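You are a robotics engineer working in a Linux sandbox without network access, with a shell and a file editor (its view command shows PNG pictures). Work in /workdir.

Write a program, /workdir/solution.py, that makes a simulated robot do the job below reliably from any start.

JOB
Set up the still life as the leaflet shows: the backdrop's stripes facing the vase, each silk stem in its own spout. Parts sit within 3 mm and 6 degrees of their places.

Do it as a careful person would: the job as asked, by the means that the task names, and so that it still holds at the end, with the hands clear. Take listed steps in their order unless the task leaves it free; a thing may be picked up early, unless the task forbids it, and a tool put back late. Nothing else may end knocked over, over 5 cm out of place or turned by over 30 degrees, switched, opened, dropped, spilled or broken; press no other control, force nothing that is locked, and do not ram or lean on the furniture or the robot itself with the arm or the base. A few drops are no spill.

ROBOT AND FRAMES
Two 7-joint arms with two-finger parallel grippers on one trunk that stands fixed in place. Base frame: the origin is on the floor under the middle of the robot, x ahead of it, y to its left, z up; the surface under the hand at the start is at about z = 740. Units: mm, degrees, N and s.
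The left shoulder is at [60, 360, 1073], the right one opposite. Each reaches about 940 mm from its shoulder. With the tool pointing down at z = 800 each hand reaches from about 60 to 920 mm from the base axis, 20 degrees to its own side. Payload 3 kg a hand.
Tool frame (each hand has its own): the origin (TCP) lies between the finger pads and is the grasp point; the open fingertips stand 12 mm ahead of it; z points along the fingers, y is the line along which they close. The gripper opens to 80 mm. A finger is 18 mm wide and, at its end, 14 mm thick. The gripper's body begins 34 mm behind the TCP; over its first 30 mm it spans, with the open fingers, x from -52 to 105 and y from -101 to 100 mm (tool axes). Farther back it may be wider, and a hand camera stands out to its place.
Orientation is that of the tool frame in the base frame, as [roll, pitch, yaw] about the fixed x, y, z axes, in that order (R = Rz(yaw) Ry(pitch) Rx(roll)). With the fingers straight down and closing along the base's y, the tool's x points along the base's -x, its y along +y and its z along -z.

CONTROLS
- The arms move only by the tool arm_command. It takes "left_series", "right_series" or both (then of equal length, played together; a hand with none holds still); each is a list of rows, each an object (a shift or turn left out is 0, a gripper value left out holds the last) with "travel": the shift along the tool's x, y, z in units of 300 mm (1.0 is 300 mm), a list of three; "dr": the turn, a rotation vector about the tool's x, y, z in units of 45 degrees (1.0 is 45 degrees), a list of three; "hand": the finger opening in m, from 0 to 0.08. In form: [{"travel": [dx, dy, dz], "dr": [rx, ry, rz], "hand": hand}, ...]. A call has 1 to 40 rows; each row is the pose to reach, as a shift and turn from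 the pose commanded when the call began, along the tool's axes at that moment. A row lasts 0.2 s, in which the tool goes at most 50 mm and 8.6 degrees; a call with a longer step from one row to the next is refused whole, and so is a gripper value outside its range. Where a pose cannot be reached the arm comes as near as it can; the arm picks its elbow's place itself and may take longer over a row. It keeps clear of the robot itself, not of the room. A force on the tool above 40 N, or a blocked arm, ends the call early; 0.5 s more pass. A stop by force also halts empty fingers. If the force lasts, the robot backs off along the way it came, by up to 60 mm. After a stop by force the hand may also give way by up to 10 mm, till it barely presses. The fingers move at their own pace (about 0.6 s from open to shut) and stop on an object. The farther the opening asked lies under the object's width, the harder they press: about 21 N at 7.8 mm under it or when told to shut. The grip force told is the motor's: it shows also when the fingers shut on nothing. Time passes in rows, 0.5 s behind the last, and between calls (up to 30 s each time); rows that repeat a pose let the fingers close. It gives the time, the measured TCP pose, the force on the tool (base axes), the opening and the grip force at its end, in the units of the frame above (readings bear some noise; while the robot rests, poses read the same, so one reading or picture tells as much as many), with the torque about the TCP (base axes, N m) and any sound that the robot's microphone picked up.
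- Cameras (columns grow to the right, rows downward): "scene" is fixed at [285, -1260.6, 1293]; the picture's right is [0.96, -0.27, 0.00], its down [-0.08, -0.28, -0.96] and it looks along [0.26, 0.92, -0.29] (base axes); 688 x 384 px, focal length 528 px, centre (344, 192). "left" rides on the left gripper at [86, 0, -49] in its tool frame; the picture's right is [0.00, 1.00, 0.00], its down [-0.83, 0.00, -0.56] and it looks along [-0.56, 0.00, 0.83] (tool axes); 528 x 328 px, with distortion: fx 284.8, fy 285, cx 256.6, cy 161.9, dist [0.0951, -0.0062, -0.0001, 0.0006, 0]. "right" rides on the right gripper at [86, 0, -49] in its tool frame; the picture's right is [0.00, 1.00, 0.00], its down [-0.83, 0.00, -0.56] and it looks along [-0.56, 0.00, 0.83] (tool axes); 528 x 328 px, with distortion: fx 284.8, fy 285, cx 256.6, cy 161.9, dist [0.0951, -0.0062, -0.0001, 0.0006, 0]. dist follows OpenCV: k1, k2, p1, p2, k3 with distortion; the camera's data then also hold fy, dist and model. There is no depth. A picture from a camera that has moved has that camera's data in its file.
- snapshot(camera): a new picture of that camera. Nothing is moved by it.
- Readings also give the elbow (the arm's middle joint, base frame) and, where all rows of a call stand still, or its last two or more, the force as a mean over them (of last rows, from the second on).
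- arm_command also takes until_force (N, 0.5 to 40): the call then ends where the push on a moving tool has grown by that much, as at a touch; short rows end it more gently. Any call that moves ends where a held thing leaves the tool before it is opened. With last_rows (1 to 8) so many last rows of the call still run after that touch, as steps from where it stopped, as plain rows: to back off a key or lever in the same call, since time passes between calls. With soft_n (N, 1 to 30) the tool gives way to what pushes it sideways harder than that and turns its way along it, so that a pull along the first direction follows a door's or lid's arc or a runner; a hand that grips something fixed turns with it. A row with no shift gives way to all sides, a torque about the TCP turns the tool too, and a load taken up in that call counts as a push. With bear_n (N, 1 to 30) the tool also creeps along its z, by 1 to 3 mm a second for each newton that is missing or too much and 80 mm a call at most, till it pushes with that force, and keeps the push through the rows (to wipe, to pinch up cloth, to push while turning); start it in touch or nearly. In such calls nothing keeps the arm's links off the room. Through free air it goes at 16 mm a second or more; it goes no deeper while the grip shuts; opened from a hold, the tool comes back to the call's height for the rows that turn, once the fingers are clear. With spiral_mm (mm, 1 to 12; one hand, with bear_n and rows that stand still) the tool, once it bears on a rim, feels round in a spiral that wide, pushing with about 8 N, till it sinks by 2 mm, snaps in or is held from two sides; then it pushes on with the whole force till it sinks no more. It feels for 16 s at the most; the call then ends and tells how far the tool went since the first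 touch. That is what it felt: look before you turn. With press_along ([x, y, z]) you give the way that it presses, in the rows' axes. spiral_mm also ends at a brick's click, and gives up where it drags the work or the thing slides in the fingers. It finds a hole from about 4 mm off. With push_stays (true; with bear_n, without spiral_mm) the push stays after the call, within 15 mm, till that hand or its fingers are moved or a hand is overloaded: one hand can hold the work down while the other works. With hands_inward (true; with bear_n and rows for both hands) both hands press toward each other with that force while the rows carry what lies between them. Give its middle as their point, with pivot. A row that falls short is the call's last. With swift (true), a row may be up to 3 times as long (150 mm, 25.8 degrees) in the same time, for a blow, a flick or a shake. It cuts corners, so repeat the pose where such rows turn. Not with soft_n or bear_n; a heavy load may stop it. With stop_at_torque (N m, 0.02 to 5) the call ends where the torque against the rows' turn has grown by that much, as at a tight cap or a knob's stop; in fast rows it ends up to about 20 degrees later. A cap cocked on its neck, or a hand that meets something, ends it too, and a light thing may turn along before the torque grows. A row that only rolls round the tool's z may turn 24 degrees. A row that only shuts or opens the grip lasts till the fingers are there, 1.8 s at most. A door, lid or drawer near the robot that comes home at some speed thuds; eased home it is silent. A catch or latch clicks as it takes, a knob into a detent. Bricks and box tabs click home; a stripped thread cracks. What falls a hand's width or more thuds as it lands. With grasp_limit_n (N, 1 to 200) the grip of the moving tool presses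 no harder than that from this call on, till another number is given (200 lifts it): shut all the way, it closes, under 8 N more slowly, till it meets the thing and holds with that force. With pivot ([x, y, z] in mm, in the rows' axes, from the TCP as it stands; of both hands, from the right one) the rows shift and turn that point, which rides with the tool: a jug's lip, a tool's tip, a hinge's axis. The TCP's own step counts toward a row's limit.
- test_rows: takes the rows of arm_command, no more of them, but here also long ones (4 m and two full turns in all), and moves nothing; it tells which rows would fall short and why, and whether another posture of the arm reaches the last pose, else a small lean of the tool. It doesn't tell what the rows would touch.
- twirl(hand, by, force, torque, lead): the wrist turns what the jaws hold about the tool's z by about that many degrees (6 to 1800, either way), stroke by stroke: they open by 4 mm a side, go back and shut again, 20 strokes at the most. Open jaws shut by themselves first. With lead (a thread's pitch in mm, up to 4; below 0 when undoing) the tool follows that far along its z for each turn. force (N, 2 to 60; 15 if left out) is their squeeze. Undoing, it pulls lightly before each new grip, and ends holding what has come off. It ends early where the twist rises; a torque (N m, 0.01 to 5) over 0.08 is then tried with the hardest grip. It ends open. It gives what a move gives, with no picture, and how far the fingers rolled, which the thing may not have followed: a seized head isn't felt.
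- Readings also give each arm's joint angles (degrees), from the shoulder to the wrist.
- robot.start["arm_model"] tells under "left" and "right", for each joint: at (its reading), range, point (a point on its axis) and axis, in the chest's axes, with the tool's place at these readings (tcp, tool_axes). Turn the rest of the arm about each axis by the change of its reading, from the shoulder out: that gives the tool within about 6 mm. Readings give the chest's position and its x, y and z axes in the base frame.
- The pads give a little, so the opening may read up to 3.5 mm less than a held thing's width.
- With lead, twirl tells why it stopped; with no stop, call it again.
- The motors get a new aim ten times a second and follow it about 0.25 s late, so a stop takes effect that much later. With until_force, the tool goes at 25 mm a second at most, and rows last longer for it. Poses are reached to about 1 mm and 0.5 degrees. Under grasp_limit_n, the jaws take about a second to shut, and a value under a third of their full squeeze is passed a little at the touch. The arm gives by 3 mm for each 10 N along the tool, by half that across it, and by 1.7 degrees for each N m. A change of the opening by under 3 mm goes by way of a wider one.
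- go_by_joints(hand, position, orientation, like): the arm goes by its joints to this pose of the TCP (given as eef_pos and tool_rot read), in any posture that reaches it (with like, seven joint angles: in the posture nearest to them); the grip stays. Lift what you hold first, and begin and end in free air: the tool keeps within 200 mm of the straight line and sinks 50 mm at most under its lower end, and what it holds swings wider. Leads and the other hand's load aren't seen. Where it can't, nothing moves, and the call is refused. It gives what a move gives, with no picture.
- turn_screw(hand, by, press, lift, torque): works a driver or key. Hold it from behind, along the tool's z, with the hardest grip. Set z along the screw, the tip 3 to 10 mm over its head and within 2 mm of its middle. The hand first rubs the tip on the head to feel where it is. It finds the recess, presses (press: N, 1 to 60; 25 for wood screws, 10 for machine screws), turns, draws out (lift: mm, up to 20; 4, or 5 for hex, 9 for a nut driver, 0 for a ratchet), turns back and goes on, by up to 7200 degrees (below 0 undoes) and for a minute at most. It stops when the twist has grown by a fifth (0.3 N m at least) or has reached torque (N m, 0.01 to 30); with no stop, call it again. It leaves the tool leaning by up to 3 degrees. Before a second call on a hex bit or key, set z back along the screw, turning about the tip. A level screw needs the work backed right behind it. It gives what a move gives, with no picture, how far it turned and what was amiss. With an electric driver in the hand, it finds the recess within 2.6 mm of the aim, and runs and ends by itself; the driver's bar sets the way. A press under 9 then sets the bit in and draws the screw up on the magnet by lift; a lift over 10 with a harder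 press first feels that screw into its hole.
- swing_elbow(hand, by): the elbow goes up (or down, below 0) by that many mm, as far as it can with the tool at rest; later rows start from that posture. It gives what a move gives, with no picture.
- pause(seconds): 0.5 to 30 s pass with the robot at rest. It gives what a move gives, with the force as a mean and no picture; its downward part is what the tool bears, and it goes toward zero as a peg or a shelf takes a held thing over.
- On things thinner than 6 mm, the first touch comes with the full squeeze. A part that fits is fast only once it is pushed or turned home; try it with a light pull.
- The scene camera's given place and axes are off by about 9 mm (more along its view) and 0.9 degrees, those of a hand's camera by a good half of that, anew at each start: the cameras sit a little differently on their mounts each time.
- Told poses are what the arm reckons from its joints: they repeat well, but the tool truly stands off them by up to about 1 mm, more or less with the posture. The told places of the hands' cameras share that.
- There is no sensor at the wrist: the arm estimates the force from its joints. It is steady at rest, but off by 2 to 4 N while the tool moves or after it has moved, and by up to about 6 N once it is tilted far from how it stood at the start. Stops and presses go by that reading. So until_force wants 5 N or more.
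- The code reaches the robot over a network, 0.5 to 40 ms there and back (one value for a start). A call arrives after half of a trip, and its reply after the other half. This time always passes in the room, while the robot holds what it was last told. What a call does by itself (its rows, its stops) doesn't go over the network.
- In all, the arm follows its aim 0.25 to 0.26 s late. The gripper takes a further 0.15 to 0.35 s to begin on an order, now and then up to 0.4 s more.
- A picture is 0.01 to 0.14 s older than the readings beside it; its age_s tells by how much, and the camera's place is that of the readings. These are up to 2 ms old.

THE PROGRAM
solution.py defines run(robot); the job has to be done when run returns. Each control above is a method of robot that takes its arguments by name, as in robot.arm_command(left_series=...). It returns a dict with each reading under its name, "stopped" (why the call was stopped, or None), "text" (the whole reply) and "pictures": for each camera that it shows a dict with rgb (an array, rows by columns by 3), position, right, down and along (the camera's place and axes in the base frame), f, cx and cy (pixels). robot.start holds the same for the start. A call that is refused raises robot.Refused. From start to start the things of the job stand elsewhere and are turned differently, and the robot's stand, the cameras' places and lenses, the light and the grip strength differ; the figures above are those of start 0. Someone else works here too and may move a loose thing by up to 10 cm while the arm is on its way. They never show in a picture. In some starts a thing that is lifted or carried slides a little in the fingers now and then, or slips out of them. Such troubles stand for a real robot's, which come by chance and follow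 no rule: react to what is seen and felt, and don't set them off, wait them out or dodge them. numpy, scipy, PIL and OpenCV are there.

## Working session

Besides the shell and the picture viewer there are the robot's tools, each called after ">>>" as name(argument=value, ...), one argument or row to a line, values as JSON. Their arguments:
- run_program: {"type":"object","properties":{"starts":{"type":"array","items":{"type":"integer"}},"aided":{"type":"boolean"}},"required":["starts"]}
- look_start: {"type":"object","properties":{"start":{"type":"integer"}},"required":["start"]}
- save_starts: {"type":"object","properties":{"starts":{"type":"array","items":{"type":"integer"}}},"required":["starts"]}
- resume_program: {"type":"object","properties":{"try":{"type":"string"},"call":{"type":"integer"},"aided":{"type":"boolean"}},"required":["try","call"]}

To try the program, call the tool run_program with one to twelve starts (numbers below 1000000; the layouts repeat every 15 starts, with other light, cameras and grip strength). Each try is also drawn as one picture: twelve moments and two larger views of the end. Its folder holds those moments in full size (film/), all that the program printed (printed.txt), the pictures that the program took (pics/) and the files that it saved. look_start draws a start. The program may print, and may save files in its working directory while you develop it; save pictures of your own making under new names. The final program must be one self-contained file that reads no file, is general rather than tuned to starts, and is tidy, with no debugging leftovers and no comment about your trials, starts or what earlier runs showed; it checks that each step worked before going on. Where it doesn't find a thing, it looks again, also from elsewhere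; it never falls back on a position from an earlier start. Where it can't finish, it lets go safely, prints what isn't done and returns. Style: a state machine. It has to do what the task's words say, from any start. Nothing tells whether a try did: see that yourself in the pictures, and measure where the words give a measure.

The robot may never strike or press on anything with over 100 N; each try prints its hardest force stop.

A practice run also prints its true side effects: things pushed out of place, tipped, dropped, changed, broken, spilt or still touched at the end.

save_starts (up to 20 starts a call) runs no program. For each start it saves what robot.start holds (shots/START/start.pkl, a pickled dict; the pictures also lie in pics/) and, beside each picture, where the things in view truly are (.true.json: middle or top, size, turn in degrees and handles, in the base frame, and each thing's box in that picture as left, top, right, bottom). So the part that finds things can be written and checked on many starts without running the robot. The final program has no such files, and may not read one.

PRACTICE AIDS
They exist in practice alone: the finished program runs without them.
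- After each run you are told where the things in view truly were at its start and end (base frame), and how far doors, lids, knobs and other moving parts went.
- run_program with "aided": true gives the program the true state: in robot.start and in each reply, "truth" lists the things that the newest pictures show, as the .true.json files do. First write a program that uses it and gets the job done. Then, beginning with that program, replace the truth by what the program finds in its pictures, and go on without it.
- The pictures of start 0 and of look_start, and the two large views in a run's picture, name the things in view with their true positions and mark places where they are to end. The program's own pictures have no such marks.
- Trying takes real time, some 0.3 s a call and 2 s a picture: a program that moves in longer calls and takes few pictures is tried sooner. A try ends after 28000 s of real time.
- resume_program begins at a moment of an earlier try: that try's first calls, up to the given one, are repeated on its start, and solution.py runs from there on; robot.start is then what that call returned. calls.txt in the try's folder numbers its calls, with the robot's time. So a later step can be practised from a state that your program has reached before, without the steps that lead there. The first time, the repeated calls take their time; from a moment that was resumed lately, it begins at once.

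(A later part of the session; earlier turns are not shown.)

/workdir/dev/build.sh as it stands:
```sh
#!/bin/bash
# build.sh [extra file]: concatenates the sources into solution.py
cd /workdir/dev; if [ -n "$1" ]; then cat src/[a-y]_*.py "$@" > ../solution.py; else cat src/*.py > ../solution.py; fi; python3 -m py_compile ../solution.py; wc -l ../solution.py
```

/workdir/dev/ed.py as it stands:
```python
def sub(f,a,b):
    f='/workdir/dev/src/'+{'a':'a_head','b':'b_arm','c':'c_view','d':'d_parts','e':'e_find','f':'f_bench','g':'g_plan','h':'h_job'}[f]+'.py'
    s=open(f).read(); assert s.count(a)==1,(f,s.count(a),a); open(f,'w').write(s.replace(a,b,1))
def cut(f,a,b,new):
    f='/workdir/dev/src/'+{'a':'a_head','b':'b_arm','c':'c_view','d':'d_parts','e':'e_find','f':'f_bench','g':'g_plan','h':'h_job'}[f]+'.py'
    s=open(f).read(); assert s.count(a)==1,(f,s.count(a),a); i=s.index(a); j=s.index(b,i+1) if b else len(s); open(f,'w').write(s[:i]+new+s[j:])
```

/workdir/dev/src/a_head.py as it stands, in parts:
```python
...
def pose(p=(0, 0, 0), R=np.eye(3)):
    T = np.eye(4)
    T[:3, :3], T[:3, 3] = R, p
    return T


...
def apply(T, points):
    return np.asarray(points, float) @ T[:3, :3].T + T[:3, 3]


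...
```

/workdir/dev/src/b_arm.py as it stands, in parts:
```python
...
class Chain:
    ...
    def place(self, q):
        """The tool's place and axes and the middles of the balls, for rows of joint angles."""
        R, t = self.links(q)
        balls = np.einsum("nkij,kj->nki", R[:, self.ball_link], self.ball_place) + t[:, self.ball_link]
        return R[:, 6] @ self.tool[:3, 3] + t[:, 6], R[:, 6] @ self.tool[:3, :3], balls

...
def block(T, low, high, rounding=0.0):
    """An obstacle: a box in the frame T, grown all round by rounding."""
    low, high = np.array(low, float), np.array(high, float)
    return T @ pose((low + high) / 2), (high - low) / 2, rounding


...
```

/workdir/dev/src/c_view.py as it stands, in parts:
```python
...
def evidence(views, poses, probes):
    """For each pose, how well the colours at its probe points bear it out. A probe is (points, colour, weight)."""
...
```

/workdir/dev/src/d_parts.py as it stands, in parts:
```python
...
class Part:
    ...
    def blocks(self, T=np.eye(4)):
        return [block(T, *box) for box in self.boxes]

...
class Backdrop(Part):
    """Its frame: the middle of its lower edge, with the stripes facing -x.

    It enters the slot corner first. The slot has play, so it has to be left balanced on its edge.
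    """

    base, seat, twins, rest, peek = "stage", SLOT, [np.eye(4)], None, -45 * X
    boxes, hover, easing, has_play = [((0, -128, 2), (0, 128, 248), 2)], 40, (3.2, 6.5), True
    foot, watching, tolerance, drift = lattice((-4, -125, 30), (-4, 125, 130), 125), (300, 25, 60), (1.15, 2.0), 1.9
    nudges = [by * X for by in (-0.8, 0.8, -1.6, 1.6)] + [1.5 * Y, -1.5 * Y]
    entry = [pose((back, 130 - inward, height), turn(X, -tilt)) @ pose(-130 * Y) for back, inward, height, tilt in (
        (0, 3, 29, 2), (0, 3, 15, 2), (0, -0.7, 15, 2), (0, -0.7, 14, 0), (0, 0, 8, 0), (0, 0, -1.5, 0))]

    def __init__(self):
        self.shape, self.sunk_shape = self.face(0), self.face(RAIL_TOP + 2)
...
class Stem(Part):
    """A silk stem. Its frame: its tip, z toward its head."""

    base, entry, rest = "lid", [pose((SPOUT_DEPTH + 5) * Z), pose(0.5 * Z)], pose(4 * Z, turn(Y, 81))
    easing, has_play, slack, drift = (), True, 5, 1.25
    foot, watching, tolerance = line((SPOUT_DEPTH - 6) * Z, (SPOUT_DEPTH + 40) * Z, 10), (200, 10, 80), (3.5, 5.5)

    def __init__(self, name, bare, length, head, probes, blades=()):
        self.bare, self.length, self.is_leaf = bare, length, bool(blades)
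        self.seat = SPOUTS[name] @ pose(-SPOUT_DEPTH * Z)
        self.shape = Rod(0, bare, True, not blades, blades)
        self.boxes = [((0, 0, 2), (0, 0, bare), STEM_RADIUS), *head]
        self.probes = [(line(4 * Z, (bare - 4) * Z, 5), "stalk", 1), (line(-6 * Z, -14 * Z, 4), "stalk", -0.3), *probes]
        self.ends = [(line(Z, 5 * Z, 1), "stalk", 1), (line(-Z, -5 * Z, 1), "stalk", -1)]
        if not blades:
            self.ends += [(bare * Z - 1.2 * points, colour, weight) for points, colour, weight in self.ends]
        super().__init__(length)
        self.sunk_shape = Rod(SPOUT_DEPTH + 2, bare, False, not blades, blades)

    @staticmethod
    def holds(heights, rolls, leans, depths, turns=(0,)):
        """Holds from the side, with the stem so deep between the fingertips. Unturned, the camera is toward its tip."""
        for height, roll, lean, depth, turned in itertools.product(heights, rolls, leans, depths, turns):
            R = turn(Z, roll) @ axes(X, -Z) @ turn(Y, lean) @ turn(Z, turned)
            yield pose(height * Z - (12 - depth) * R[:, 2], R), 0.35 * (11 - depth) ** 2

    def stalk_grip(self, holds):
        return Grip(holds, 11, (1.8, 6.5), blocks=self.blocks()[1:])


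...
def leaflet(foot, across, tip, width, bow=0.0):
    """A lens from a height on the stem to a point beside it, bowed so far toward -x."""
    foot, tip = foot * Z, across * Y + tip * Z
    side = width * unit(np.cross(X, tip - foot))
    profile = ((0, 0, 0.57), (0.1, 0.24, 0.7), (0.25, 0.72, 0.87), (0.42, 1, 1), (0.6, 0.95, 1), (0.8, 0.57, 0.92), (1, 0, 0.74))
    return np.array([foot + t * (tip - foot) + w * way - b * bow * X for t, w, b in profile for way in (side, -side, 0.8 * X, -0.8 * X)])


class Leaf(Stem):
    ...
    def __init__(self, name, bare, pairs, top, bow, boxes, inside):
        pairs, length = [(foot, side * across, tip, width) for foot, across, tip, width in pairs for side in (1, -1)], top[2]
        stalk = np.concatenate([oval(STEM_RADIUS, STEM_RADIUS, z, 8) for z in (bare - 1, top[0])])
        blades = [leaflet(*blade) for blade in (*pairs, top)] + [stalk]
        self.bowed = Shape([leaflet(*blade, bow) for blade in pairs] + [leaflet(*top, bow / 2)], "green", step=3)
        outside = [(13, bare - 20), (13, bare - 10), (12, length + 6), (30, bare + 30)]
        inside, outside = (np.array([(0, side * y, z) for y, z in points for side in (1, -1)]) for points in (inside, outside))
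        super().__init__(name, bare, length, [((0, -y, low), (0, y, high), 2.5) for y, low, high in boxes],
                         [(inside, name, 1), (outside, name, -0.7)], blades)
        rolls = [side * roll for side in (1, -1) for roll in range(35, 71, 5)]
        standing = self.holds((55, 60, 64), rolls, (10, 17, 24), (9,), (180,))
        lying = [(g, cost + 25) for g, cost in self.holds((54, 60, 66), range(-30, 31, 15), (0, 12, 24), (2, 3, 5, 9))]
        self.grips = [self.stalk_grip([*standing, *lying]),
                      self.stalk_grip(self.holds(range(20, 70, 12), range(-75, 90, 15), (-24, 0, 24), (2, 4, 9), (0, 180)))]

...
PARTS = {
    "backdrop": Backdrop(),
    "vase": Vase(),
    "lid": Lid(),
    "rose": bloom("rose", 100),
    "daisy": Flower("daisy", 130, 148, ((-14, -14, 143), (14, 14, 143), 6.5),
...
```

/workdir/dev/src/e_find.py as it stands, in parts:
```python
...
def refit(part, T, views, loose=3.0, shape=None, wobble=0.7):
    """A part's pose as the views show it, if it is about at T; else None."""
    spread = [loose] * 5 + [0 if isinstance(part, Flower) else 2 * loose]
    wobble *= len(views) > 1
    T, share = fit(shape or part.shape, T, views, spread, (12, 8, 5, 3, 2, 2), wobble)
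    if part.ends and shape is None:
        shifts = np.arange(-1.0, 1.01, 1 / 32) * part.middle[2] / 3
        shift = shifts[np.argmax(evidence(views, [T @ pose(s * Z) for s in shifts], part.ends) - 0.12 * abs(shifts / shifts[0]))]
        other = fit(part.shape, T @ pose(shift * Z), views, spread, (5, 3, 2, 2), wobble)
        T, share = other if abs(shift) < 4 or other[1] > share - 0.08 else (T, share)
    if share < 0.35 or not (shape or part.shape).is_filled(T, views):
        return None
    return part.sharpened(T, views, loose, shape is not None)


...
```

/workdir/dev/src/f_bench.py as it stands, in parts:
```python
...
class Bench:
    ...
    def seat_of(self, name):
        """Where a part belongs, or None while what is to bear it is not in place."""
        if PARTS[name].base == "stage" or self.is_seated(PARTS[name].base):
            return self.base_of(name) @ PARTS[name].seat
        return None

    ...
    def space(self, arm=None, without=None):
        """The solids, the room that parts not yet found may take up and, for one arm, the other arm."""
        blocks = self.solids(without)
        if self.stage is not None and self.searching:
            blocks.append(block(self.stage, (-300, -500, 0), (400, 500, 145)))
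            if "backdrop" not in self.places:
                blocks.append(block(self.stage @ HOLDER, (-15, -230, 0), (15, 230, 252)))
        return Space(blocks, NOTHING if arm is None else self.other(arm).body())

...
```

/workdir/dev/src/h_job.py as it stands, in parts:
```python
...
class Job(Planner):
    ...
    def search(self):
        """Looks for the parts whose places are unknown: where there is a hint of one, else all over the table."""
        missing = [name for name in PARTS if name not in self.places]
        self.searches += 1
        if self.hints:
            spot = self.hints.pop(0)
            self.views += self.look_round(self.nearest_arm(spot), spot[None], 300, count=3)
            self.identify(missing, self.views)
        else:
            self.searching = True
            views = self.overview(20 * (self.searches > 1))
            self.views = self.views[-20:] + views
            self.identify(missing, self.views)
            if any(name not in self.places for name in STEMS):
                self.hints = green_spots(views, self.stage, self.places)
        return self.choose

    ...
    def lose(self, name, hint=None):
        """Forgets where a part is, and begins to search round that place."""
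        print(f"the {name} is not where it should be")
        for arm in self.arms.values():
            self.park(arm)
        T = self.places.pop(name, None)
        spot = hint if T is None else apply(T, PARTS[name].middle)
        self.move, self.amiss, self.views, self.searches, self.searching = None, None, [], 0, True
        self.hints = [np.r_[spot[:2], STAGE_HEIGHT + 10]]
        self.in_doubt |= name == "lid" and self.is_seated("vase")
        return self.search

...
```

```bash
cd /workdir/dev; cp -r src src_old9; cat > /tmp/e1.py <<'EOF'
from ed import *
sub('f', '''        self.searching = True
        self.eyes, self.shunned = [], []
''', '''        self.searching, self.suspected = True, []
        self.eyes, self.shunned = [], []
''')
sub('f', '''            blocks.append(block(self.stage, (-300, -500, 0), (400, 500, 145)))
''', '''            blocks += [block(self.stage, (-300, -500, 0), (400, 500, 145)), *self.suspected]
''')
sub('h', '''        """Forgets where a part is, and begins to search round that place."""''',
 '''        """Forgets where a part is, and begins to search round that place, keeping clear of it and of its seat."""''')
sub('h', '''        spot = hint if T is None else apply(T, PARTS[name].middle)
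''', '''        spot = hint if T is None else apply(T, PARTS[name].middle)
        self.suspected = [b for place in (T, self.seat_of(name)) if place is not None for b in PARTS[name].blocks(place)]
''')
sub('d', "None, -45 * X", "None, -65 * X")
EOF
PYTHONPATH=. python3 /tmp/e1.py; ./lg 039_start303 'inspect_part.*fern' 120 200 | grep -v 'cmd\|swing' | head -80
```

```text
inspect_part #609 t902 r989 cpu77 fern left seat c95 o11 hold[-1.6 2.2 65.2] z[0.52 -0.75 -0.41]
 . view 142 left az-0 el20 eye [-175. 228. 116.]
 . view 143 left az-100 el20 eye [44. 409. 114.]
 . fit#189 fern_seated v[142, 143] sh0.77 met[192, 106] d[-0.3 0.3 0.1] r[0.3 0.5 0.9] [10.9 225.3 -11.5] z[-0. 0. 1.] y[-0.03 1. -0.]
fetch #618 t916 r1000 cpu78 fern left seat c94 o11 hold[-1.6 2.2 65.2] z[0.52 -0.75 -0.41]
 . view 144 left az-53 el59 eye [-25. 274. 180.]
 . fit#193 fern_seated v[142, 143, 144] sh0.73 met[194, 99, 104] d[-0.4 0.4 -0.1] r[0.1 -0.3 -0.1] [10.7 225.7 -11.7] z[-0.01 -0. 1.] y[-0.02 1. 0.]
grasp #623 t925 r1007 cpu78 
examine #631 t933 r1018 cpu78 
carry #631 t933 r1018 cpu78 fern left seat c94 o11 hold[-1.8 2.4 65.8] z[0.52 -0.75 -0.41]
align #632 t934 r1020 cpu79 
 . view 145 right az31 el10 eye [-187. -48. 169.]
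 . view 146 right az70 el23 eye [-84. -116. 214.]
 . view 147 left az-70 el26 eye [-32. 172. 279.]
 . fit#197 lid v[145, 146, 147] sh0.73 met[158, 61, 0] d[-0.1 -0.4 0.] r[-0. -0. 0.9] [-21.9 -1.2 80.5] z[0. 0. 1.] y[-0.03 1. -0.]
 . fit#198 fern v[145, 146] sh0.75 met[147, 41] d[1.9 1.3 1.2] r[1. -0. 0.5] [-20.7 63. 145.9] z[-0.01 0.57 0.82] y[-0.02 0.82 -0.57]
 . fit#199 fern v[145, 146] sh0.75 met[146, 40] d[0.2 0.3 1.7] r[0.2 -0.1 0.1] [-20.6 63.3 145.7] z[-0.01 0.57 0.82] y[-0.02 0.82 -0.57]
 . MOVED silk daisy [-24. 40.1 167.] 107.0 -> [-25. 39.1 168.] 107.0 22
 . view 148 right az70 el23 eye [-84. -116. 214.]
 . view 149 left az-69 el25 eye [-37. 156. 256.]
 . fit#201 lid v[148, 149] sh0.59 met[60, 4] d[-0. -0. -0.] r[-0. -0. 0.] [-21.9 -1.2 80.5] z[0. 0. 1.] y[-0.03 1. -0.]
 . fit#202 fern v[148, 145] sh0.78 met[55, 145] d[-1. -0.6 -0.1] r[-0.2 0.4 0.5] [-24.4 45.5 125.5] z[-0.01 0.59 0.81] y[-0.03 0.81 -0.59]
 . fit#203 fern v[148, 145] sh0.77 met[49, 150] d[-0.2 -0.2 0.8] r[-0.1 0.1 0.1] [-24.6 45.3 125.6] z[-0.01 0.59 0.81] y[-0.04 0.81 -0.59]
insert #646 t953 r1043 cpu81 fern left seat c94 o11 hold[-3.5 2.3 64.6] z[0.53 -0.76 -0.39]
 . MOVED five spout lid [-22. -0.9 103.] 90.0 -> [-23. -1.9 103.] 92.0 0
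 . MOVED silk daisy [-25. 39.1 168.] 107.0 -> [-24. 39.1 167.] 106.0 22
 . MOVED silk poppy [-21. -43.9 169.] 1.0 -> [-22. -44.9 169.] 2.0 22
 . MOVED silk leaf sprig [-20. -76.9 159.] -91.0 -> [-20. -77.9 158.] -91.0 40
leave #647 t958 r1050 cpu82 
 . MOVED silk rose [-18. 1.1 166.] 138.0 -> [-19. 0.1 166.] 139.0 4
 . MOVED silk leaf sprig [-20. -77.9 158.] -91.0 -> [-21. -77.9 159.] -92.0 40
check #653 t964 r1059 cpu82 
 . view 150 left az-69 el22 eye [-65. 185. 214.]
 . view 151 right az30 el10 eye [-189. -47. 174.]
 . view 152 right az70 el22 eye [-85. -116. 215.]
 . fit#205 lid v[150, 151, 152] sh0.60 met[53, 122, 55] d[-0. -0. -0.] r[0. -0. -0.] [-21.9 -1.2 80.5] z[0. 0. 1.] y[-0.03 1. -0.]
 . fit#206 fern_seated v[150, 151, 152] sh0.63 met[98, 106, 67] d[-0.1 -0.8 0.1] r[-1.3 -0.2 3.4] [-22.5 25.9 100.] z[-0.03 0.65 0.76] y[-0.08 0.76 -0.65]
 . view 153 left az9 el10 eye [-225. 23. 170.]
 . view 154 left az-50 el10 eye [-154. 213. 169.]
 . fit#210 lid v[150, 151, 152, 153, 154] sh0.67 met[53, 122, 55, 129, 113] d[-0. -0. -0.] r[0. -0. -0.] [-21.9 -1.2 80.5] z[0. 0. 1.] y[-0.03 1. -0.]
 . fit#211 fern_seated v[150, 151, 152, 153, 154] sh0.70 met[107, 111, 65, 160, 119] d[-0.1 0.4 -0.4] r[0.4 -0.2 -0.2] [-22.8 25.9 99.5] z[-0.02 0.64 0.77] y[-0.09 0.76 -0.64]
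 . view 155 right az20 el22 eye [-192. -11. 212.]
 . view 156 right az70 el39 eye [-88. -120. 288.]
 . fit#215 lid v[150, 151, 152, 153, 154, 155, 156] sh0.64 met[53, 122, 55, 129, 113, 137, 47] d[-0. -0. -0.] r[0. -0. -0.] [-21.9 -1.2 80.5] z[0. 0. 1.] y[-0.03 1. -0.]
 . fit#216 fern_seated v[150, 151, 152, 153, 154, 155, 156] sh0.69 met[97, 117, 68, 157, 121, 118, 83] d[0.4 -0.1 -0.] r[-0. -0.5 0.1] [-22.6 25.6 99.6] z[-0.02 0.65 0.76] y[-0.09 0.76 -0.64]
choose #684 t1013 r1102 cpu87 
 . place fern [-22.8 25.6 99.6] z[-0.02 0.65 0.76] y[-0.09 0.76 -0.64] SEATED [1.9 5.7]
 . true silk fern [-24. 75.1 160.] -82.0 40
review #684 t1013 r1102 cpu87 
 . view 157 left az-40 el15 eye [-225. 174. 211.]
 . view 158 left az9 el14 eye [-286. -44. 209.]
 . view 159 right az40 el15 eye [-219. -166. 214.]
 . view 160 right az-10 el15 eye [-275. 44. 214.]
 . fit#220 stage v[157, 158, 159, 160] sh0.47 met[141, 142, 124, 146] d[0. -0. -0.] r[0. 0. 0.] [0. -0. -0.] z[0. -0. 1.] y[-0. 1. 0.]
 . fit#221 backdrop_seated v[157, 158, 159, 160] sh0.52 met[68, 74, 86, 95] d[0.3 -0.2 -0.2] r[-0. -0. -0.1] [57.3 -1.4 0.4] z[0. 0. 1.] y[-0.01 1. -0.]
 . fit#222 stage v[157, 158, 159, 160] sh0.47 met[141, 142, 124, 146] d[0. -0. -0.] r[0. 0. 0.] [0. -0. -0.] z[0. -0. 1.] y[-0. 1. 0.]
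 . fit#223 lid v[157, 158, 159, 160] sh0.65 met[130, 119, 89, 125] d[-0.6 -0.4 0.7] r[0. -0.7 -0.4] [-22.4 -1.6 81.2] z[-0.01 -0. 1.] y[-0.02 1. -0.]
 . fit#224 lid v[157, 158, 159, 160] sh0.61 met[133, 121, 88, 113] d[0. -0. -0.] r[-0. -0. 0.] [-22.4 -1.6 80.5] z[0. 0. 1.] y[-0.02 1. -0.]
 . fit#225 rose_seated v[157, 158, 159, 160] sh0.86 met[70, 61, 40, 70] d[-0.5 -1.7 -0.5] r[-0.7 1.4 -0.] [-22.1 -2.5 97.7] z[0.03 0.06 1.] y[-0.11 0.99 -0.05]
 . fit#226 lid v[157, 158, 159, 160] sh0.62 met[136, 121, 86, 115] d[0. 0. -0.] r[-0. -0. 0.] [-22.4 -1.6 80.5] z[0. 0. 1.] y[-0.02 1. -0.]
 . fit#227 daisy_seated v[157, 158, 159, 160] sh0.77 met[100, 67, 50, 59] d[-1.1 -0.9 -0.9] r[-0.6 0.9 0.] [-23.5 12.2 97.6] z[-0.01 0.37 0.93] y[-0.1 0.92 -0.37]
 . fit#228 lid v[157, 158, 159, 160] sh0.62 met[132, 123, 90, 111] d[0. -0. -0.] r[-0. -0. 0.] [-22.4 -1.6 80.5] z[0. 0. 1.] y[-0.02 1. -0.]
 . fit#229 poppy_seated v[157, 158, 159, 160] sh0.88 met[82, 77, 61, 90] d[-0.1 -0. -0.1] r[0.8 1.5 -0.] [-22.3 -14.5 98.7] z[0.01 -0.38 0.93] y[-0.01 0.93 0.38]
 . fit#230 lid v[157, 158, 159, 160] sh0.63 met[128, 119, 88, 114] d[0. -0. -0.] r[-0. -0. 0.] [-22.4 -1.6 80.5] z[0. 0. 1.] y[-0.02 1. -0.]
 . fit#231 sprig_seated v[157, 158, 159, 160] sh0.82 met[104, 57, 147, 146] d[-1.2 0.4 0.4] r[0.8 0.3 0.4] [-21. -28.1 99.8] z[-0. -0.65 0.76] y[-0.01 0.76 0.65]
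 . fit#235 lid v[157, 158, 159, 160] sh0.62 met[132, 116, 86, 112] d[0. -0. -0.] r[-0. -0. 0.] [-22.4 -1.6 80.5] z[0. 0. 1.] y[-0.02 1. -0.]
 . fit#236 fern_seated v[157, 158, 159, 160] sh0.79 met[183, 171, 130, 24] d[0. 0.2 -0.5] r[0.2 -0.2 -1.1] [-22.8 25.4 99.2] z[-0.02 0.64 0.77] y[-0.07 0.76 -0.64]
choose #699 t1036 r1125 cpu91 
 . place rose [-22.1 -2.5 97.7] z[0.03 0.06 1.] y[-0.11 0.99 -0.05] SEATED [0.9 3.6]
 . true silk rose [-19. 1.1 166.] 139.0 4
 . true small rose gouache pot [77. 727.1 -8.] -99.0 0
 . place daisy [-23.5 12.2 97.6] z[-0.01 0.37 0.93] y[-0.1 0.92 -0.37] SEATED [1. 3.8]
 . true silk daisy [-24. 39.1 167.] 106.0 22
 . place sprig [-21.1 -28. 99.9] z[-0. -0.65 0.76] y[-0.01 0.76 0.64] SEATED [2.4 4.3]
 . true silk leaf sprig [-21. -77.9 159.] -92.0 40
finish #699 t1036 r1125 cpu91 
!! The still life is set up.
```

```bash
cd /workdir/dev; grep -n "backdrop\|^review\|^finish\|!!\|place vase\|flat vase" ../runs/039_start450/debug.txt | grep -v 'fit#.*backdrop v' | sed 's/  */ /g' | cut -c1-200 | head -70
```

```text
25: . place backdrop [-46.3 334.2 -17.4] z[-0. 0.04 1. ] y[-1. 0.01 -0. ] [173.1 89.4]
26: . true striped backdrop [-49.4 339.7 109. ] 0.0 2
27: . place vase [-175.2 -51.6 -19.7] z[ 0.01 -0. 1. ] y[-0.69 0.73 0.01] [162.8 43.5]
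28: . true flat vase [-171.4 -51.3 28. ] 134.0 0
74:inspect_part #95 t151 r176 cpu14 backdrop left seat c42 o44 hold[ 0. 0. 228.] z[ 0. 0. -1.]
77: . fit#33 backdrop_seated v[25, 26] sh0.74 met[150, 167] d[-1.7 3.1 0.5] r[0.2 0.3 0.4] [-49.4 332.6 -16.9] z[0. 0.04 1. ] y[-1. 0. 0.]
78:fetch #101 t164 r191 cpu14 backdrop left seat c45 o44 hold[ 0. 0. 228.] z[ 0. 0. -1.]
81: . fit#34 backdrop_seated v[25, 26, 27] sh0.79 met[149, 173, 98] d[0.1 0.1 0.2] r[ 0. 0. -0.] [-49.6 332.7 -16.7] z[0. 0.04 1. ] y[-1. 0.01 0. ]
88:carry #109 t178 r204 cpu15 backdrop left seat c45 o44 hold[ -0. 0.2 228.4] z[ 0.01 0. -1. ]
106:insert #125 t205 r252 cpu20 backdrop left seat c45 o44 hold[ -0. -1.3 228.4] z[ 0.01 0. -1. ]
124: . fit#42 backdrop_seated v[33, 34, 35] sh0.77 met[0, 117, 178] d[ 1.2 -0.7 0.3] r[ 0. -0.9 0.1] [58.5 -0.9 0. ] z[-0.02 -0. 1. ] y[-0.01 1. -0. ]
128: . fit#44 backdrop_seated v[33, 34, 35, 36, 37] sh0.76 met[0, 124, 172, 94, 109] d[-0.3 0.2 -0. ] r[ 0. 0.1 -0. ] [58.2 -0.7 -0. ] z[-0.02 -0. 1. ] y[-0.01 1. 0. ]
132: . fit#46 backdrop_seated v[33, 34, 35, 36, 37, 38, 39] sh0.73 met[0, 127, 156, 102, 106, 133, 92] d[-0.4 0.1 0. ] r[-0. 0.1 -0. ] [57.8 -0.6 -0. ] z[-0.01 -0. 1. ] y[-0.01 1. 0. ]
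134: . place backdrop [57.8 -0.6 -0. ] z[-0.01 -0. 1. ] y[-0.01 1. 0. ] [1.9 0.9]
135: . true striped backdrop [ 56.6 -0.3 125. ] -90.0 1
136:inspect_part #164 t261 r311 cpu23 backdrop right seat c48 o44 hold[ 0. 0. 228.] z[ 0. 0. -1.]
139: . fit#47 backdrop_seated v[40, 41] sh0.88 met[213, 198] d[-2.3 0.3 0.5] r[-0. 0.2 -0.2] [55.4 -0.3 0.4] z[-0.01 0. 1. ] y[-0. 1. -0.]
140:fetch #170 t268 r317 cpu24 backdrop right seat c48 o44 hold[ 0. 0. 228.] z[ 0. 0. -1.]
143: . fit#48 backdrop_seated v[40, 41, 42] sh0.87 met[214, 199, 22] d[ 0.1 -0.2 0. ] r[0. 0. 0.] [55.6 -0.5 0.5] z[-0.01 0. 1. ] y[-0. 1. -0.]
159: . fit#50 backdrop_seated v[43, 44, 45] sh0.77 met[0, 108, 114] d[-0.8 0.4 -0. ] r[ 0. -0.6 -0. ] [56.6 -0. 0.4] z[-0.01 -0. 1. ] y[0. 1. 0.]
161: . place backdrop [56.6 -0. 0.4] z[-0.01 -0. 1. ] y[0. 1. 0.] SEATED [0.9 0.4]
162: . true striped backdrop [ 56.6 -0.3 125. ] -90.0 1
210: . place vase [-21.2 -1.1 -0.6] z[-0. 0. 1.] y[-0. 1. -0.] SEATED [1.5 0.3]
211: . true flat vase [-21.4 -1.3 44. ] 90.0 0
225:!! grasp: the lid does not come along: stopped in row 6 (right hand): the held thing left the tool; the commanded pose is now the measured one
229:!! the lid is not where it should be
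237:review #271 t423 r448 cpu36 
243: . fit#71 backdrop_seated v[63, 64, 65, 66] sh0.79 met[140, 154, 126, 116] d[ 0.8 0.3 -0.8] r[ 0.1 -0.4 -0.2] [57.4 0.2 -0.4] z[-0.01 -0. 1. ] y[0. 1. 0.]
248: . place backdrop [57.4 0.2 -0.4] z[-0.01 -0. 1. ] y[0. 1. 0.] SEATED [1.7 0.8]
249: . true striped backdrop [ 56.6 -0.3 125. ] -90.0 1
250: . place vase [-21. -2.9 -0.4] z[-0. 0. 1.] y[-0.04 1. -0. ] SEATED [3.1 2. ]
251: . true flat vase [-21.4 -1.3 44. ] 90.0 0
450:!! examine: the right arm was stopped on its way: stopped (right hand): the held thing left the tool; the commanded pose is now the measured one
452:!! the poppy is not where it should be
653:review #632 t968 r1059 cpu73 
659: . fit#203 backdrop_seated v[150, 151, 152, 153] sh0.69 met[98, 88, 94, 93] d[-0.6 -0.6 -0.6] r[ 0. -0.3 0.5] [56.8 -0.3 -1. ] z[-0.02 -0. 1. ] y[-0. 1. 0.]
664: . fit#205 backdrop_seated v[150, 151, 152, 153, 154, 155] sh0.64 met[78, 77, 85, 108, 60, 124] d[0.6 1. 0.6] r[ 0.2 0.1 -0.6] [57.4 0.6 -0.4] z[-0.02 -0.01 1. ] y[0.01 1. 0.01]
688:finish #657 t1017 r1100 cpu79 
689:!! Only roughly in place: vase
```

```bash
cd /workdir/dev; sed -n '655,689p' ../runs/039_start450/debug.txt | sed 's/  */ /g' | cut -c1-170 | grep -v ' lid v\|view'; grep -n "MOVED.*backdrop" ../runs/039_start450/debug.txt | head; sed -n '110,160p' ../runs/039_start450/debug.txt | grep ' T\[' | sed 's/  */ /g'| cut -c1-150
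```

```text
 . fit#202 stage v[150, 151, 152, 153] sh0.44 met[159, 137, 150, 136] d[ 0. -0. -0.] r[-0. 0. 0.] [ 0. -0. -0.] z[0. 0. 1.] y[-0. 1. -0.]
 . fit#203 backdrop_seated v[150, 151, 152, 153] sh0.69 met[98, 88, 94, 93] d[-0.6 -0.6 -0.6] r[ 0. -0.3 0.5] [56.8 -0.3 -1. ] z[-0.02 -0. 1. ] y[-0. 1. 0.]
 . #654 swing left to err6 extra+0.8 op10.5 
 . fit#204 stage v[150, 151, 152, 153, 154, 155] sh0.46 met[159, 137, 150, 136, 144, 181] d[ 0. -0. -0.] r[ 0. 0. -0.] [ 0. -0. -0.] z[ 0. -0. 1.] y[0. 1. 0.]
 . fit#205 backdrop_seated v[150, 151, 152, 153, 154, 155] sh0.64 met[78, 77, 85, 108, 60, 124] d[0.6 1. 0.6] r[ 0.2 0.1 -0.6] [57.4 0.6 -0.4] z[-0.02 -0.01 1. ] y[0.01 1
 . fit#206 stage v[150, 151, 152, 153] sh0.44 met[159, 137, 150, 136] d[ 0. -0. -0.] r[-0. 0. 0.] [ 0. -0. -0.] z[0. 0. 1.] y[-0. 1. -0.]
 . fit#209 rose_seated v[150, 151, 152, 153] sh0.61 met[37, 52, 37, 45] d[-0. 0.6 -0.2] r[ 1.2 -1. 0. ] [-22. -2.1 97.6] z[-0.01 -0.07 1. ] y[-0.83 0.55 0.02]
 . fit#211 daisy_seated v[150, 151, 152, 153] sh0.58 met[56, 52, 62, 46] d[ 0.6 -0.1 -1.2] r[0.1 0.4 0. ] [-22.5 12.4 97.4] z[-0.03 0.36 0.93] y[-0.04 0.93 -0.36]
 . fit#213 poppy_seated v[150, 151, 152, 153] sh0.75 met[84, 44, 54, 71] d[0.7 0.7 0.2] r[1.2 1.1 0. ] [-23.2 -15. 99.1] z[ 0.01 -0.38 0.93] y[0.06 0.92 0.38]
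 . fit#215 sprig_seated v[150, 151, 152, 153] sh0.80 met[136, 63, 61, 129] d[-0.3 0.6 0.1] r[ 0.7 -0. 2.2] [-22.7 -27.6 100.2] z[ 0.01 -0.66 0.75] y[-0.09 0.75 0.65]
 . fit#216 rod v[150, 151, 152, 153] sh0.71 met[101, 28, 19, 93] d[ 0.7 -0.2 -0. ] r[-0.1 0.5 -0.3] [-22. -27.7 100.1] z[ 0.02 -0.66 0.76] y[-0.08 0.75 0.65]
 . fit#217 rod v[150, 151, 152, 153] sh0.66 met[86, 28, 19, 89] d[ 1.6 0.7 -0.1] r[0.3 0.2 0.3] [-24.2 -28.2 99.7] z[ 0.01 -0.65 0.76] y[ 0.09 -0.75 -0.65]
 . fit#218 rod v[150, 151, 152, 153] sh0.78 met[46, 28, 28, 42] d[-0.2 -0.1 0. ] r[-0.7 -0.2 -0. ] [-22.9 -27.7 100.2] z[ 0. -0.65 0.76] y[-0.08 0.76 0.65]
 . fit#220 fern_seated v[150, 151, 152, 153] sh0.61 met[31, 129, 130, 24] d[-0.1 0.1 0.5] r[ 0.1 0.4 -4.3] [-24.2 25.2 99. ] z[-0.01 0.64 0.77] y[ 0.03 0.77 -0.64]
 . fit#221 rod v[150, 151, 152, 153] sh0.61 met[10, 117, 118, 1] d[ 0.3 0.8 -0.1] r[ 0.3 0. -0.3] [-23.9 25.7 98.4] z[-0.01 0.63 0.77] y[ 0.03 0.77 -0.63]
 . fit#222 rod v[150, 151, 152, 153] sh0.61 met[10, 115, 116, 1] d[ 0.3 -0.9 -0.1] r[-0.4 0. -0.6] [-24.5 25.9 98.3] z[-0.01 0.63 0.77] y[-0.04 -0.77 0.63]
 . fit#223 rod v[150, 151, 152, 153] sh0.51 met[23, 24, 24, 24] d[ 0. -0.2 -0. ] r[-0.2 -0. -0. ] [-24.2 25.1 99.1] z[-0.01 0.64 0.77] y[ 0.03 0.77 -0.64]
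choose #657 t1017 r1100 cpu79 
 . place daisy [-22.5 12.4 97.4] z[-0.03 0.36 0.93] y[-0.04 0.93 -0.36] SEATED [1.1 3.5]
 . true silk daisy [-24.4 39.7 167. ] 106.0 22
 . place poppy [-23.2 -15. 99.1] z[ 0.01 -0.38 0.93] y[0.06 0.92 0.38] SEATED [2. 4.2]
 . true silk poppy [-21.4 -44.3 169. ] 60.0 22
finish #657 t1017 r1100 cpu79 
!! Only roughly in place: vase
 . #132 cmd left rows3 op2.8 F[-1.0, -4.2, 0.6] T[ 57.6 -0.3 125. ] yaw-90 B[ 57.1 -0.3 124.7] yaw-90 
 . #134 cmd left rows5 op5.5 F[0.2, -2.4, 0.3] T[ 57.6 -0.3 125. ] yaw-90 B[ 57. -0.3 124.8] yaw-90 
 . #136 cmd left rows5 op9.0 F[-0.3, -2.5, -0.2] T[ 56.6 -0.3 125. ] yaw-90 B[ 57. -0.3 124.7] yaw-90 
 . #138 cmd left rows5 op44.0 F[0.1, -2.7, -1.2] T[ 56.6 -0.3 125. ] yaw-90 B[ 57. -0.3 124.7] yaw-90 
 . #140 cmd left rows6 op44.0 F[0.0, -1.9, -1.6] T[ 56.6 -0.3 125. ] yaw-90 B[ 57.1 -0.2 174.2] yaw-90 
 . #180 cmd right rows3 op2.8 F[-0.2, -2.7, 0.6] T[ 58.6 -0.3 125. ] yaw-90 B[ 57.9 -0.6 125.4] yaw-90 
 . #182 cmd right rows5 op5.5 F[-0.8, -1.0, -1.1] T[ 57.6 -0.3 125. ] yaw-90 B[ 57.7 -0.4 125.1] yaw-90 
 . #184 cmd right rows5 op9.0 F[-0.7, -1.4, -1.1] T[ 56.6 -0.3 125. ] yaw-90 B[ 57.7 -0.4 125. ] yaw-90 
 . #186 cmd right rows5 op44.0 F[-0.7, -1.2, -0.6] T[ 56.6 -0.3 125. ] yaw-90 B[ 57.7 -0.4 125. ] yaw-90 
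 . #188 cmd right rows6 op44.0 F[0.2, -2.3, -0.4] T[ 56.6 -0.3 125. ] yaw-90 B[ 57.5 -0.5 175.6] yaw-90 
```

```bash
cd /workdir/dev; cat > /tmp/e2.py <<'EOF'
from ed import *
sub('d', "(200, 10, 80), (3.5, 5.5)", "(200, 10, 80), (3.5, 5.2)")
EOF
PYTHONPATH=. python3 /tmp/e2.py; cat src/c_view.py; awk 'length>125{print FILENAME": "FNR": "length}' src/*.py
```

```text
# ---------------------------------------------------------------- pictures and model fitting

# Hues: shares of red over green and of green over blue, the distances at which they fade, pixels to grow by.
HUES = {"rose": (0.25, -0.08, 0.07, 0.11, 0), "poppy": (0.28, 0.18, 0.08, 0.14, 0), "daisy": (0.08, 0.27, 0.05, 0.1, 1),
        "fern": (-0.19, 0.17, 0.07, 0.12, 0), "sprig": (-0.065, 0.3, 0.06, 0.11, 0),
        "china": (0.004, 0.008, 0.016, 0.03, 0), "pale": (0, 0, 0.03, 0.05, 0)}


def ramp(x, zero, one):
    return np.clip((x - zero) / (one - zero), 0, 1)


class View:
    """One picture with its camera. Colours are balanced so that the stage is neutral."""

    def __init__(self, picture, mount=np.eye(4), white=np.ones(3)):
        self.raw = picture["rgb"].astype(np.float32)
        self.white = np.asarray(white, np.float32)
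        self.told = pose(picture["position"], axes(picture["along"], np.array(picture["right"], float)))
        self.T = self.told @ mount
        self.f = np.array([picture["f"], picture.get("fy", picture["f"])])
        self.centre = np.array([picture["cx"], picture["cy"]])
        self.dist = np.array(picture.get("dist", np.zeros(5)), float)
        self.size = np.array(self.raw.shape[1::-1])
        self.open_to = np.full(self.raw.shape[:2], 1e4, np.float32)
        self.channels = {}

    @property
    def eye(self):
        return self.T[:3, 3]

    def carried(self, motion):
        """The same picture as a view of a thing that has made this motion since."""
        view = copy.copy(self)
        view.T = motion @ self.T
        return view

    def behind(self, spheres):
        """The same view without what these balls cover."""
        view = copy.copy(self)
        view.open_to = self.open_to.copy()
        depth = self.depth(spheres[:, :3])
        for k in np.nonzero(depth > spheres[:, 3] + 10)[0]:
            middle = np.clip(self.project(spheres[k, :3]), -3000, 3000).astype(int)
            mask = cv2.circle(np.zeros(self.open_to.shape, np.uint8), middle.tolist(),
                              int(self.f[0] * spheres[k, 3] / depth[k] + 2), 1, -1)
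            np.minimum(view.open_to, depth[k] - spheres[k, 3], out=view.open_to, where=mask > 0)
        return view

    def depth(self, points):
        return (points - self.eye) @ self.T[:3, 2]

    def project(self, points):
        c = (np.asarray(points, float) - self.eye) @ self.T[:3, :3]
        z = np.maximum(c[..., 2], 1.0)
        x, y = c[..., 0] / z, c[..., 1] / z
        r = np.minimum(x * x + y * y, 2.0)
        k1, k2, p1, p2, k3 = self.dist
        g = 1 + r * (k1 + r * (k2 + r * k3))
        bent = [x * g + 2 * p1 * x * y + p2 * (r + 2 * x * x), y * g + p1 * (r + 2 * y * y) + 2 * p2 * x * y]
        return np.stack(bent, -1) * self.f + self.centre

    def rays(self, pixels):
        K = np.array([[self.f[0], 0, self.centre[0]], [0, self.f[1], self.centre[1]], [0, 0, 1]])
        flat = cv2.undistortPoints(np.asarray(pixels, float).reshape(-1, 1, 2), K, self.dist).reshape(-1, 2)
        return unit(np.c_[flat, np.ones(len(flat))] @ self.T[:3, :3].T)

    def at(self, image, pixels):
        return map_coordinates(image, [pixels[..., 1], pixels[..., 0]], order=1, mode="nearest")

    def shows(self, pixels, depth):
        """Which points lie in the picture with no known thing before them."""
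        inside = ((pixels >= 2) & (pixels < self.size - 3)).all(-1) & (depth > 30)
        i = np.where(inside[..., None], pixels + 0.5, 0).astype(int)
        return inside & (self.open_to[i[..., 1], i[..., 0]] > depth)

    def sample(self, image, points):
        """The picture's values at these points, and which of them are in view."""
        pixels = self.project(points)
        i = np.clip(pixels + 0.5, 0, self.size - 1).astype(int)
        return image[i[..., 1], i[..., 0]], self.shows(pixels, self.depth(points))

    def hull(self, points, border):
        """The pixels that a convex thing covers."""
        points, mask = points[self.depth(points) > 5], np.zeros(self.open_to.shape, np.uint8)
        if len(points) > 2:
            hull = cv2.convexHull(np.clip(self.project(points), -3000, 3000).astype(np.int32))
            cv2.polylines(cv2.fillConvexPoly(mask, hull, 1), [hull], True, 1, 2 * border + 1)
        return mask > 0

    def cover(self, blocks):
        """Notes how far the view is open before it meets these blocks."""
        rays = self.rays(lattice((0, 0), self.size - 1, 3))
        reach = np.full(len(rays), 1e4)
        for T, half, _ in blocks:
            start, way = apply(inv(T), self.eye), rays @ T[:3, :3] + 1e-9
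            one, two = (-half - start) / way, (half - start) / way
            enter, leave = np.minimum(one, two).max(1), np.maximum(one, two).min(1)
            reach = np.where((enter < leave) & (enter > 0), np.minimum(reach, enter + 14), reach)
        reach = (reach * (rays @ self.T[:3, 2])).reshape(-(-(self.size[0] - 1) // 3) + 1, -1).T
        self.open_to = np.minimum(self.open_to, cv2.resize(cv2.dilate(reach.astype(np.float32), None), tuple(self.size)))

    def channel(self, name):
        """A picture of how much each pixel has of one colour, little changed by shade."""
        if name not in self.channels:
            r, g, b = cv2.GaussianBlur(self.raw / self.white, (0, 0), 0.6).transpose(2, 0, 1)
            total = r + g + b + 30
            if name in HUES:
                red, yellow, near, far, grown = HUES[name]
                image = ramp(np.hypot((r - g) / total - red, (g - b) / total - yellow), far, near)
                self.channels[name] = cv2.dilate(image, None, iterations=grown)
            else:
                self.channels[name] = {
                    "dark": lambda: -0.3 * np.log(total),
                    "white": lambda: 0.3 * np.log((np.minimum(np.minimum(r, g), b) + 20) / (np.median(b) + 20)),
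                    "blue": lambda: (b - (r + g) / 2) / total,
                    "green": lambda: (g - np.maximum(r, b)) / total,
                    "yellow": lambda: (np.minimum(r, g) - b) / total,
                    "stalk": lambda: ramp(cv2.dilate(self.channel("green"), None), 0.01, 0.045),
                    "glaze": lambda: ramp(self.channel("blue"), 0.08, 0.16),
                }[name]()
        return self.channels[name]


class Shape:
    """A part's looks: convex pieces whose outline shows in one colour, and marks on it.

    A mark is (points, colour, width, facing): a band of that width, or with width 0 an edge
    with the colour on its left as seen from the side it faces.
    """

    def __init__(self, pieces, colour, marks=(), step=4.0):
        self.pieces, self.colour, self.marks, self.step = pieces, colour, marks, step

    def outline(self, view, T):
        """Points on the outline, with the outward direction in the picture."""
        hulls, found = [], []
        for piece in self.pieces:
            points = apply(T, piece)
            pixels = view.project(points)
            order = cv2.convexHull(pixels.astype(np.float32), returnPoints=False)[:, 0]
            ring = points[np.r_[order, order[0]]]
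            hulls.append(np.cross(ring[:-1] - view.eye, ring[1:] - view.eye))
            run = np.r_[0, np.cumsum(norm(np.diff(ring, axis=0)))]
            stops = np.arange(self.step / 2, run[-1], self.step)
            k = np.searchsorted(run, stops) - 1
            along = unit(ring[k + 1] - ring[k])
            found.append((ring[k] + along * (stops - run[k])[:, None], along))
        points, along = (np.concatenate(x) for x in zip(*found))
        sight = points - view.eye
        beside = sight + 0.4 * unit(np.cross(along, sight))
        covered = np.any([(beside @ planes.T > 0).all(1) for planes in hulls], axis=0)
        return points[~covered], -along[~covered]

    def is_filled(self, T, views):
        """Whether the colour between its edges bears it out."""
        return True

    def features(self, view, T):
        if self.pieces:
            yield (*self.outline(view, T), self.colour, 0)
        for points, colour, width, facing in self.marks:
            points, along = apply(T, points[0]), points[1] @ T[:3, :3].T
            seen = unit(view.eye - points) @ (T[:3, :3] @ facing) > 0.2
            yield points[seen], along[seen], colour, width


class Rod(Shape):
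    """A green stem along z between two heights, with some leaf blades. Its ends count if they are its true ends."""

    def __init__(self, low, high, tip=False, neck=False, blades=()):
        super().__init__(blades, "green", step=3)
        self.heights = np.arange(low + 2, high - 1, 2.0)
        self.ends = [(low, -1)] * tip + [(high, 1)] * neck

    def is_filled(self, T, views):
        points = T[:3, 3] + self.heights[4:-1, None] * T[:3, 2]
        green = np.concatenate([values[seen] for values, seen in (v.sample(v.channel("stalk"), points) for v in views)])
        return green.sum() > 0.55 * len(green)

    def features(self, view, T):
        axis = T[:3, 2]
        middles = T[:3, 3] + self.heights[:, None] * axis
        side = STEM_RADIUS * unit(np.cross(axis, middles - view.eye))
        points, along = [middles + side, middles - side], [-axis + 0 * side, axis + 0 * side]
        for height, outward in self.ends:
            sight = unit(T[:3, 3] + height * axis - view.eye)
            side = unit(np.cross(axis, sight))
            if outward < 0 or sight @ axis > -0.35:
                rim = 1.6 * np.sign(sight @ axis) * np.cross(side, axis) * (outward < 0)
                points.append(T[:3, 3] + height * axis + rim + np.linspace(-0.6, 0.6, 4)[:, None] * side)
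                along.append(np.tile(outward * side, (4, 1)))
        yield np.concatenate(points), np.concatenate(along), "green", 0
        yield from super().features(view, T)


def curve(*strands):
    """Points along some polylines, with their directions."""
    return (np.concatenate([(s[1:] + s[:-1]) / 2 for s in strands]),
            np.concatenate([unit(np.diff(s, axis=0)) for s in strands]))


def loop(points):
    return np.r_[points, points[:1]]


def feel_edges(view, points, along, colour, width, reach):
    """Looks across each model point for its edge or band, up to reach pixels away.

    Returns the points in view, the pixels' change across the edge per mm, the offsets and strengths.
    """
    pixels = view.project(points)
    seen = view.shows(pixels, view.depth(points))
    points, along, pixels = points[seen], along[seen], pixels[seen]
    tangent = unit(view.project(points + 0.1 * along) - pixels)
    normal = np.c_[-tangent[:, 1], tangent[:, 0]]
    slope = np.stack([((view.project(points + 0.1 * e) - pixels) * normal).sum(1) for e in np.eye(3)], 1) / 0.1
    steps = np.arange(-reach - 0.5, reach + 0.6, 0.5)
    spots = pixels[:, None] + steps[None, :, None] * normal[:, None]
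    image = view.channel(colour)

    def profile(offset):
        at = spots + (normal * np.reshape(offset, (-1, 1)))[:, None]
        return sum(view.at(image, at + s * tangent[:, None]) for s in (-1, 0, 1)) / 3

    if width:
        half = np.maximum(width / 2 * norm(slope), 0.9)
        fall, rise = profile(half - 1) - profile(half + 1), profile(1 - half) - profile(-half - 1)
        response = (fall + rise) / 2 - 0.25 * abs(fall - rise)
    else:
        response = profile(-1) - profile(1)
    response = response * view.shows(spots, view.depth(points)[:, None] - 30 * (view.depth(points)[:, None] > 90))
    best = np.argmax((response * (1 - 0.4 * (steps / (reach + 0.5)) ** 2))[:, 1:-1], 1) + 1
    a, b, c = (response[np.arange(len(points)), best + k] for k in (-1, 0, 1))
    bend = np.minimum(a + c - 2 * b, -1e-9)
    offset = steps[best] + 0.5 * np.clip((a - c) / (2 * bend), -1, 1)
    return points, slope, offset, np.maximum(b, 0)


def measure(shape, T, view, reach):
    found = [feel_edges(view, *feature, reach) for feature in shape.features(view, T)]
    weights = [np.minimum(f[3] / max(np.quantile(f[3], 0.5), 0.008), 1) ** 2 if len(f[3]) else f[3] for f in found]
    points, slope, offset, strength = (np.concatenate(x) for x in zip(*found))
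    return points, slope, offset, np.concatenate(weights) * np.where(strength > 0.012, 1, 0.15)


def edges_met(shape, T, view):
    """For each point of a shape that is in view, whether its edge is found there."""
    _, _, offset, weight = measure(shape, T, view, 2)
    return (abs(offset) < 1.0) & (weight > 0.15)


def fit(shape, T, views, spread, reaches=(8, 5, 3, 2, 2), wobble=0.0, mount=None):
    """Moves a shape from T onto its edges in the views; returns its pose and the share of edges met.

    spread: how far it may be off, along and about its own axes. wobble: how far each camera may be
    off its told place; the views are corrected. mount: how far all may be off alike on their mount.
    """
    sway = [wobble] * 3 + [wobble / 6] * 3
    sigma = np.maximum(np.r_[spread, np.zeros(6) if mount is None else mount, sway * len(views)], 1e-4)
    x = np.zeros(len(sigma))
    start, placed, share = T, [v.T for v in views], 0.0
    for reach in reaches:
        rows, offsets, weights = [], [], []
        for k, view in enumerate(views):
            points, slope, offset, weight = measure(shape, T, view, reach)
            J = np.zeros((len(points), len(x)))
            for first, frame, sign in ((0, T, 1), (6, view.T, -1), (12 + 6 * k, view.T, -1)):
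                J[:, first:first + 3] = sign * slope @ frame[:3, :3]
                J[:, first + 3:first + 6] = sign * np.radians(np.cross(points - frame[:3, 3], slope) @ frame[:3, :3])
            rows.append(J), offsets.append(offset), weights.append(weight)
        J, offset, weight = np.concatenate(rows), np.concatenate(offsets), np.concatenate(weights)
        if len(J) < 8:
            return T, 0.0
        step = np.zeros(len(x))
        for scale in np.geomspace(reach, reach / 5, 5):
            w = weight / (1 + ((offset - J @ step) / scale) ** 2) ** 2 / (0.5 + scale) ** 2
            step = np.linalg.solve((J.T * w) @ J + np.diag(sigma ** -2.0), (J.T * w) @ offset - x / sigma ** 2)
        x += step
        moves = [pose(m[:3], from_rotvec(m[3:])) for m in x.reshape(-1, 6)]
        T = start @ moves[0]
        for view, before, move in zip(views, placed, moves[2:]):
            view.T = before @ moves[1] @ move
        share = float(np.mean((abs(offset - J @ step) < 1.0) & (weight > 0.15)))
    if mount is not None:
        return T, share, moves[1]
    return T, share


def evidence(views, poses, probes):
    """For each pose, how well the colours at its probe points bear it out. A probe is (points, colour, weight)."""
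    poses, score = np.asarray(poses), np.zeros(len(poses))
    for points, colour, weight in probes:
        places = points @ poses[:, :3, :3].transpose(0, 2, 1) + poses[:, None, :3, 3]
        middles = places.mean(1)
        total, count = np.zeros(places.shape[:2]), np.zeros(places.shape[:2])
        for view in views:
            near = (abs(view.project(middles) - view.centre) < view.size / 2 + 90).all(1)
            values, seen = view.sample(view.channel(colour), places[near])
            total[near] += values * seen
            count[near] += seen
        score = score + weight * (total / (count + 0.5)).mean(1)
    return score


def peaks(poses, scores, count, apart):
    """The best poses that keep apart from each other."""
    scores, best = scores.copy(), []
    while len(best) < count and scores.max() > 0:
        best.append(poses[np.argmax(scores)])
        scores[norm(poses[:, :3, 3] - best[-1][:3, 3]) < apart] = 0
    return best


def spread_out(frame, low, high, step, yaws=(0,)):
    """Upright poses all over a box."""
    places = lattice(low, high, step)
    poses = np.repeat(np.array([pose(R=turn(Z, yaw)) for yaw in yaws])[:, None], len(places), 1)
    poses[:, :, :3, 3] = places
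    return frame @ poses.reshape(-1, 4, 4)
src/d_parts.py: 284: 129
src/d_parts.py: 285: 137
src/d_parts.py: 297: 127
src/e_find.py: 48: 129
```

```bash
cd /workdir/dev; cat > /tmp/e3.py <<'EOF'
from ed import *
sub('d', '''    profile = ((0, 0, 0.57), (0.1, 0.24, 0.7), (0.25, 0.72, 0.87), (0.42, 1, 1), (0.6, 0.95, 1), (0.8, 0.57, 0.92), (1, 0, 0.74))
    return np.array([foot + t * (tip - foot) + w * way - b * bow * X for t, w, b in profile for way in (side, -side, 0.8 * X, -0.8 * X)])
''', '''    profile = zip((0, 0.1, 0.25, 0.42, 0.6, 0.8, 1), (0, 0.24, 0.72, 1, 0.95, 0.57, 0), (0.57, 0.7, 0.87, 1, 1, 0.92, 0.74))
    return np.array([foot + along * (tip - foot) + wide * way - bent * bow * X
                     for along, wide, bent in profile for way in (side, -side, 0.8 * X, -0.8 * X)])
''')
sub('d', '''        inside, outside = (np.array([(0, side * y, z) for y, z in points for side in (1, -1)]) for points in (inside, outside))
''', '''        inside, outside = (np.array([(0, side * y, z) for y, z in half for side in (1, -1)]) for half in (inside, outside))
''')
sub('e', '''        shifts = np.arange(-1.0, 1.01, 1 / 32) * part.middle[2] / 3
        shift = shifts[np.argmax(evidence(views, [T @ pose(s * Z) for s in shifts], part.ends) - 0.12 * abs(shifts / shifts[0]))]
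''', '''        shifts = np.arange(-1.0, 1.01, 1 / 32) * part.middle[2] / 3
        scores = evidence(views, [T @ pose(s * Z) for s in shifts], part.ends)
        shift = shifts[np.argmax(scores - 0.12 * abs(shifts / shifts[0]))]
''')
EOF
PYTHONPATH=. python3 /tmp/e3.py; awk 'length>125{print FILENAME": "FNR": "length}' src/*.py; ./build.sh xlog.py; ls resume.txt; time python3 t10.py 0 2 9 12 13 2>&1 | tail -50 | cut -c1-150
```

```text
2438 ../solution.py
0 | poppy->ASIDE l 114 o11 s37 b-0 1s[ -55. -232.] | backdrop l 48 0s | vase r 58 0s | lid r 53 0s | rose r 139 o11 s74 b10 0s | daisy l 94 o11 s59 b1
2 | backdrop l 101 0s | vase r 70 0s | lid r 58 0s | rose l 87 o11 s66 b10 1s | daisy->ASIDE l 91 o11 s113 b-0 3s[-32. 281.] | daisy l 144 o11 s73 b10
9 | backdrop l 170 1s | vase r 57 0s | lid r 57 0s | fern->ASIDE l 154 o11 s69 b24 2s[-170.  -86.] | rose->ASIDE l 341 o52 s126 b8 1s[-124. -257.] | r
12 | poppy->ASIDE l 106 o11 s80 b12 1s[-147. -208.] | backdrop l 106 0s | vase r 62 0s | lid r 57 0s | rose r 157 o11 s60 b10 0s | daisy->ASIDE l 289 
13 | backdrop l 96 0s | vase r 53 0s | lid l 60 0s | rose r 140 o11 s67 b10 0s | daisy l 94 o11 s73 b10 0s | poppy l 185 o11 s73 b10 0s | sprig r 132 ls: cannot access 'resume.txt': No such file or directory

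real	0m20.347s
user	0m31.633s
sys	0m0.191s
```

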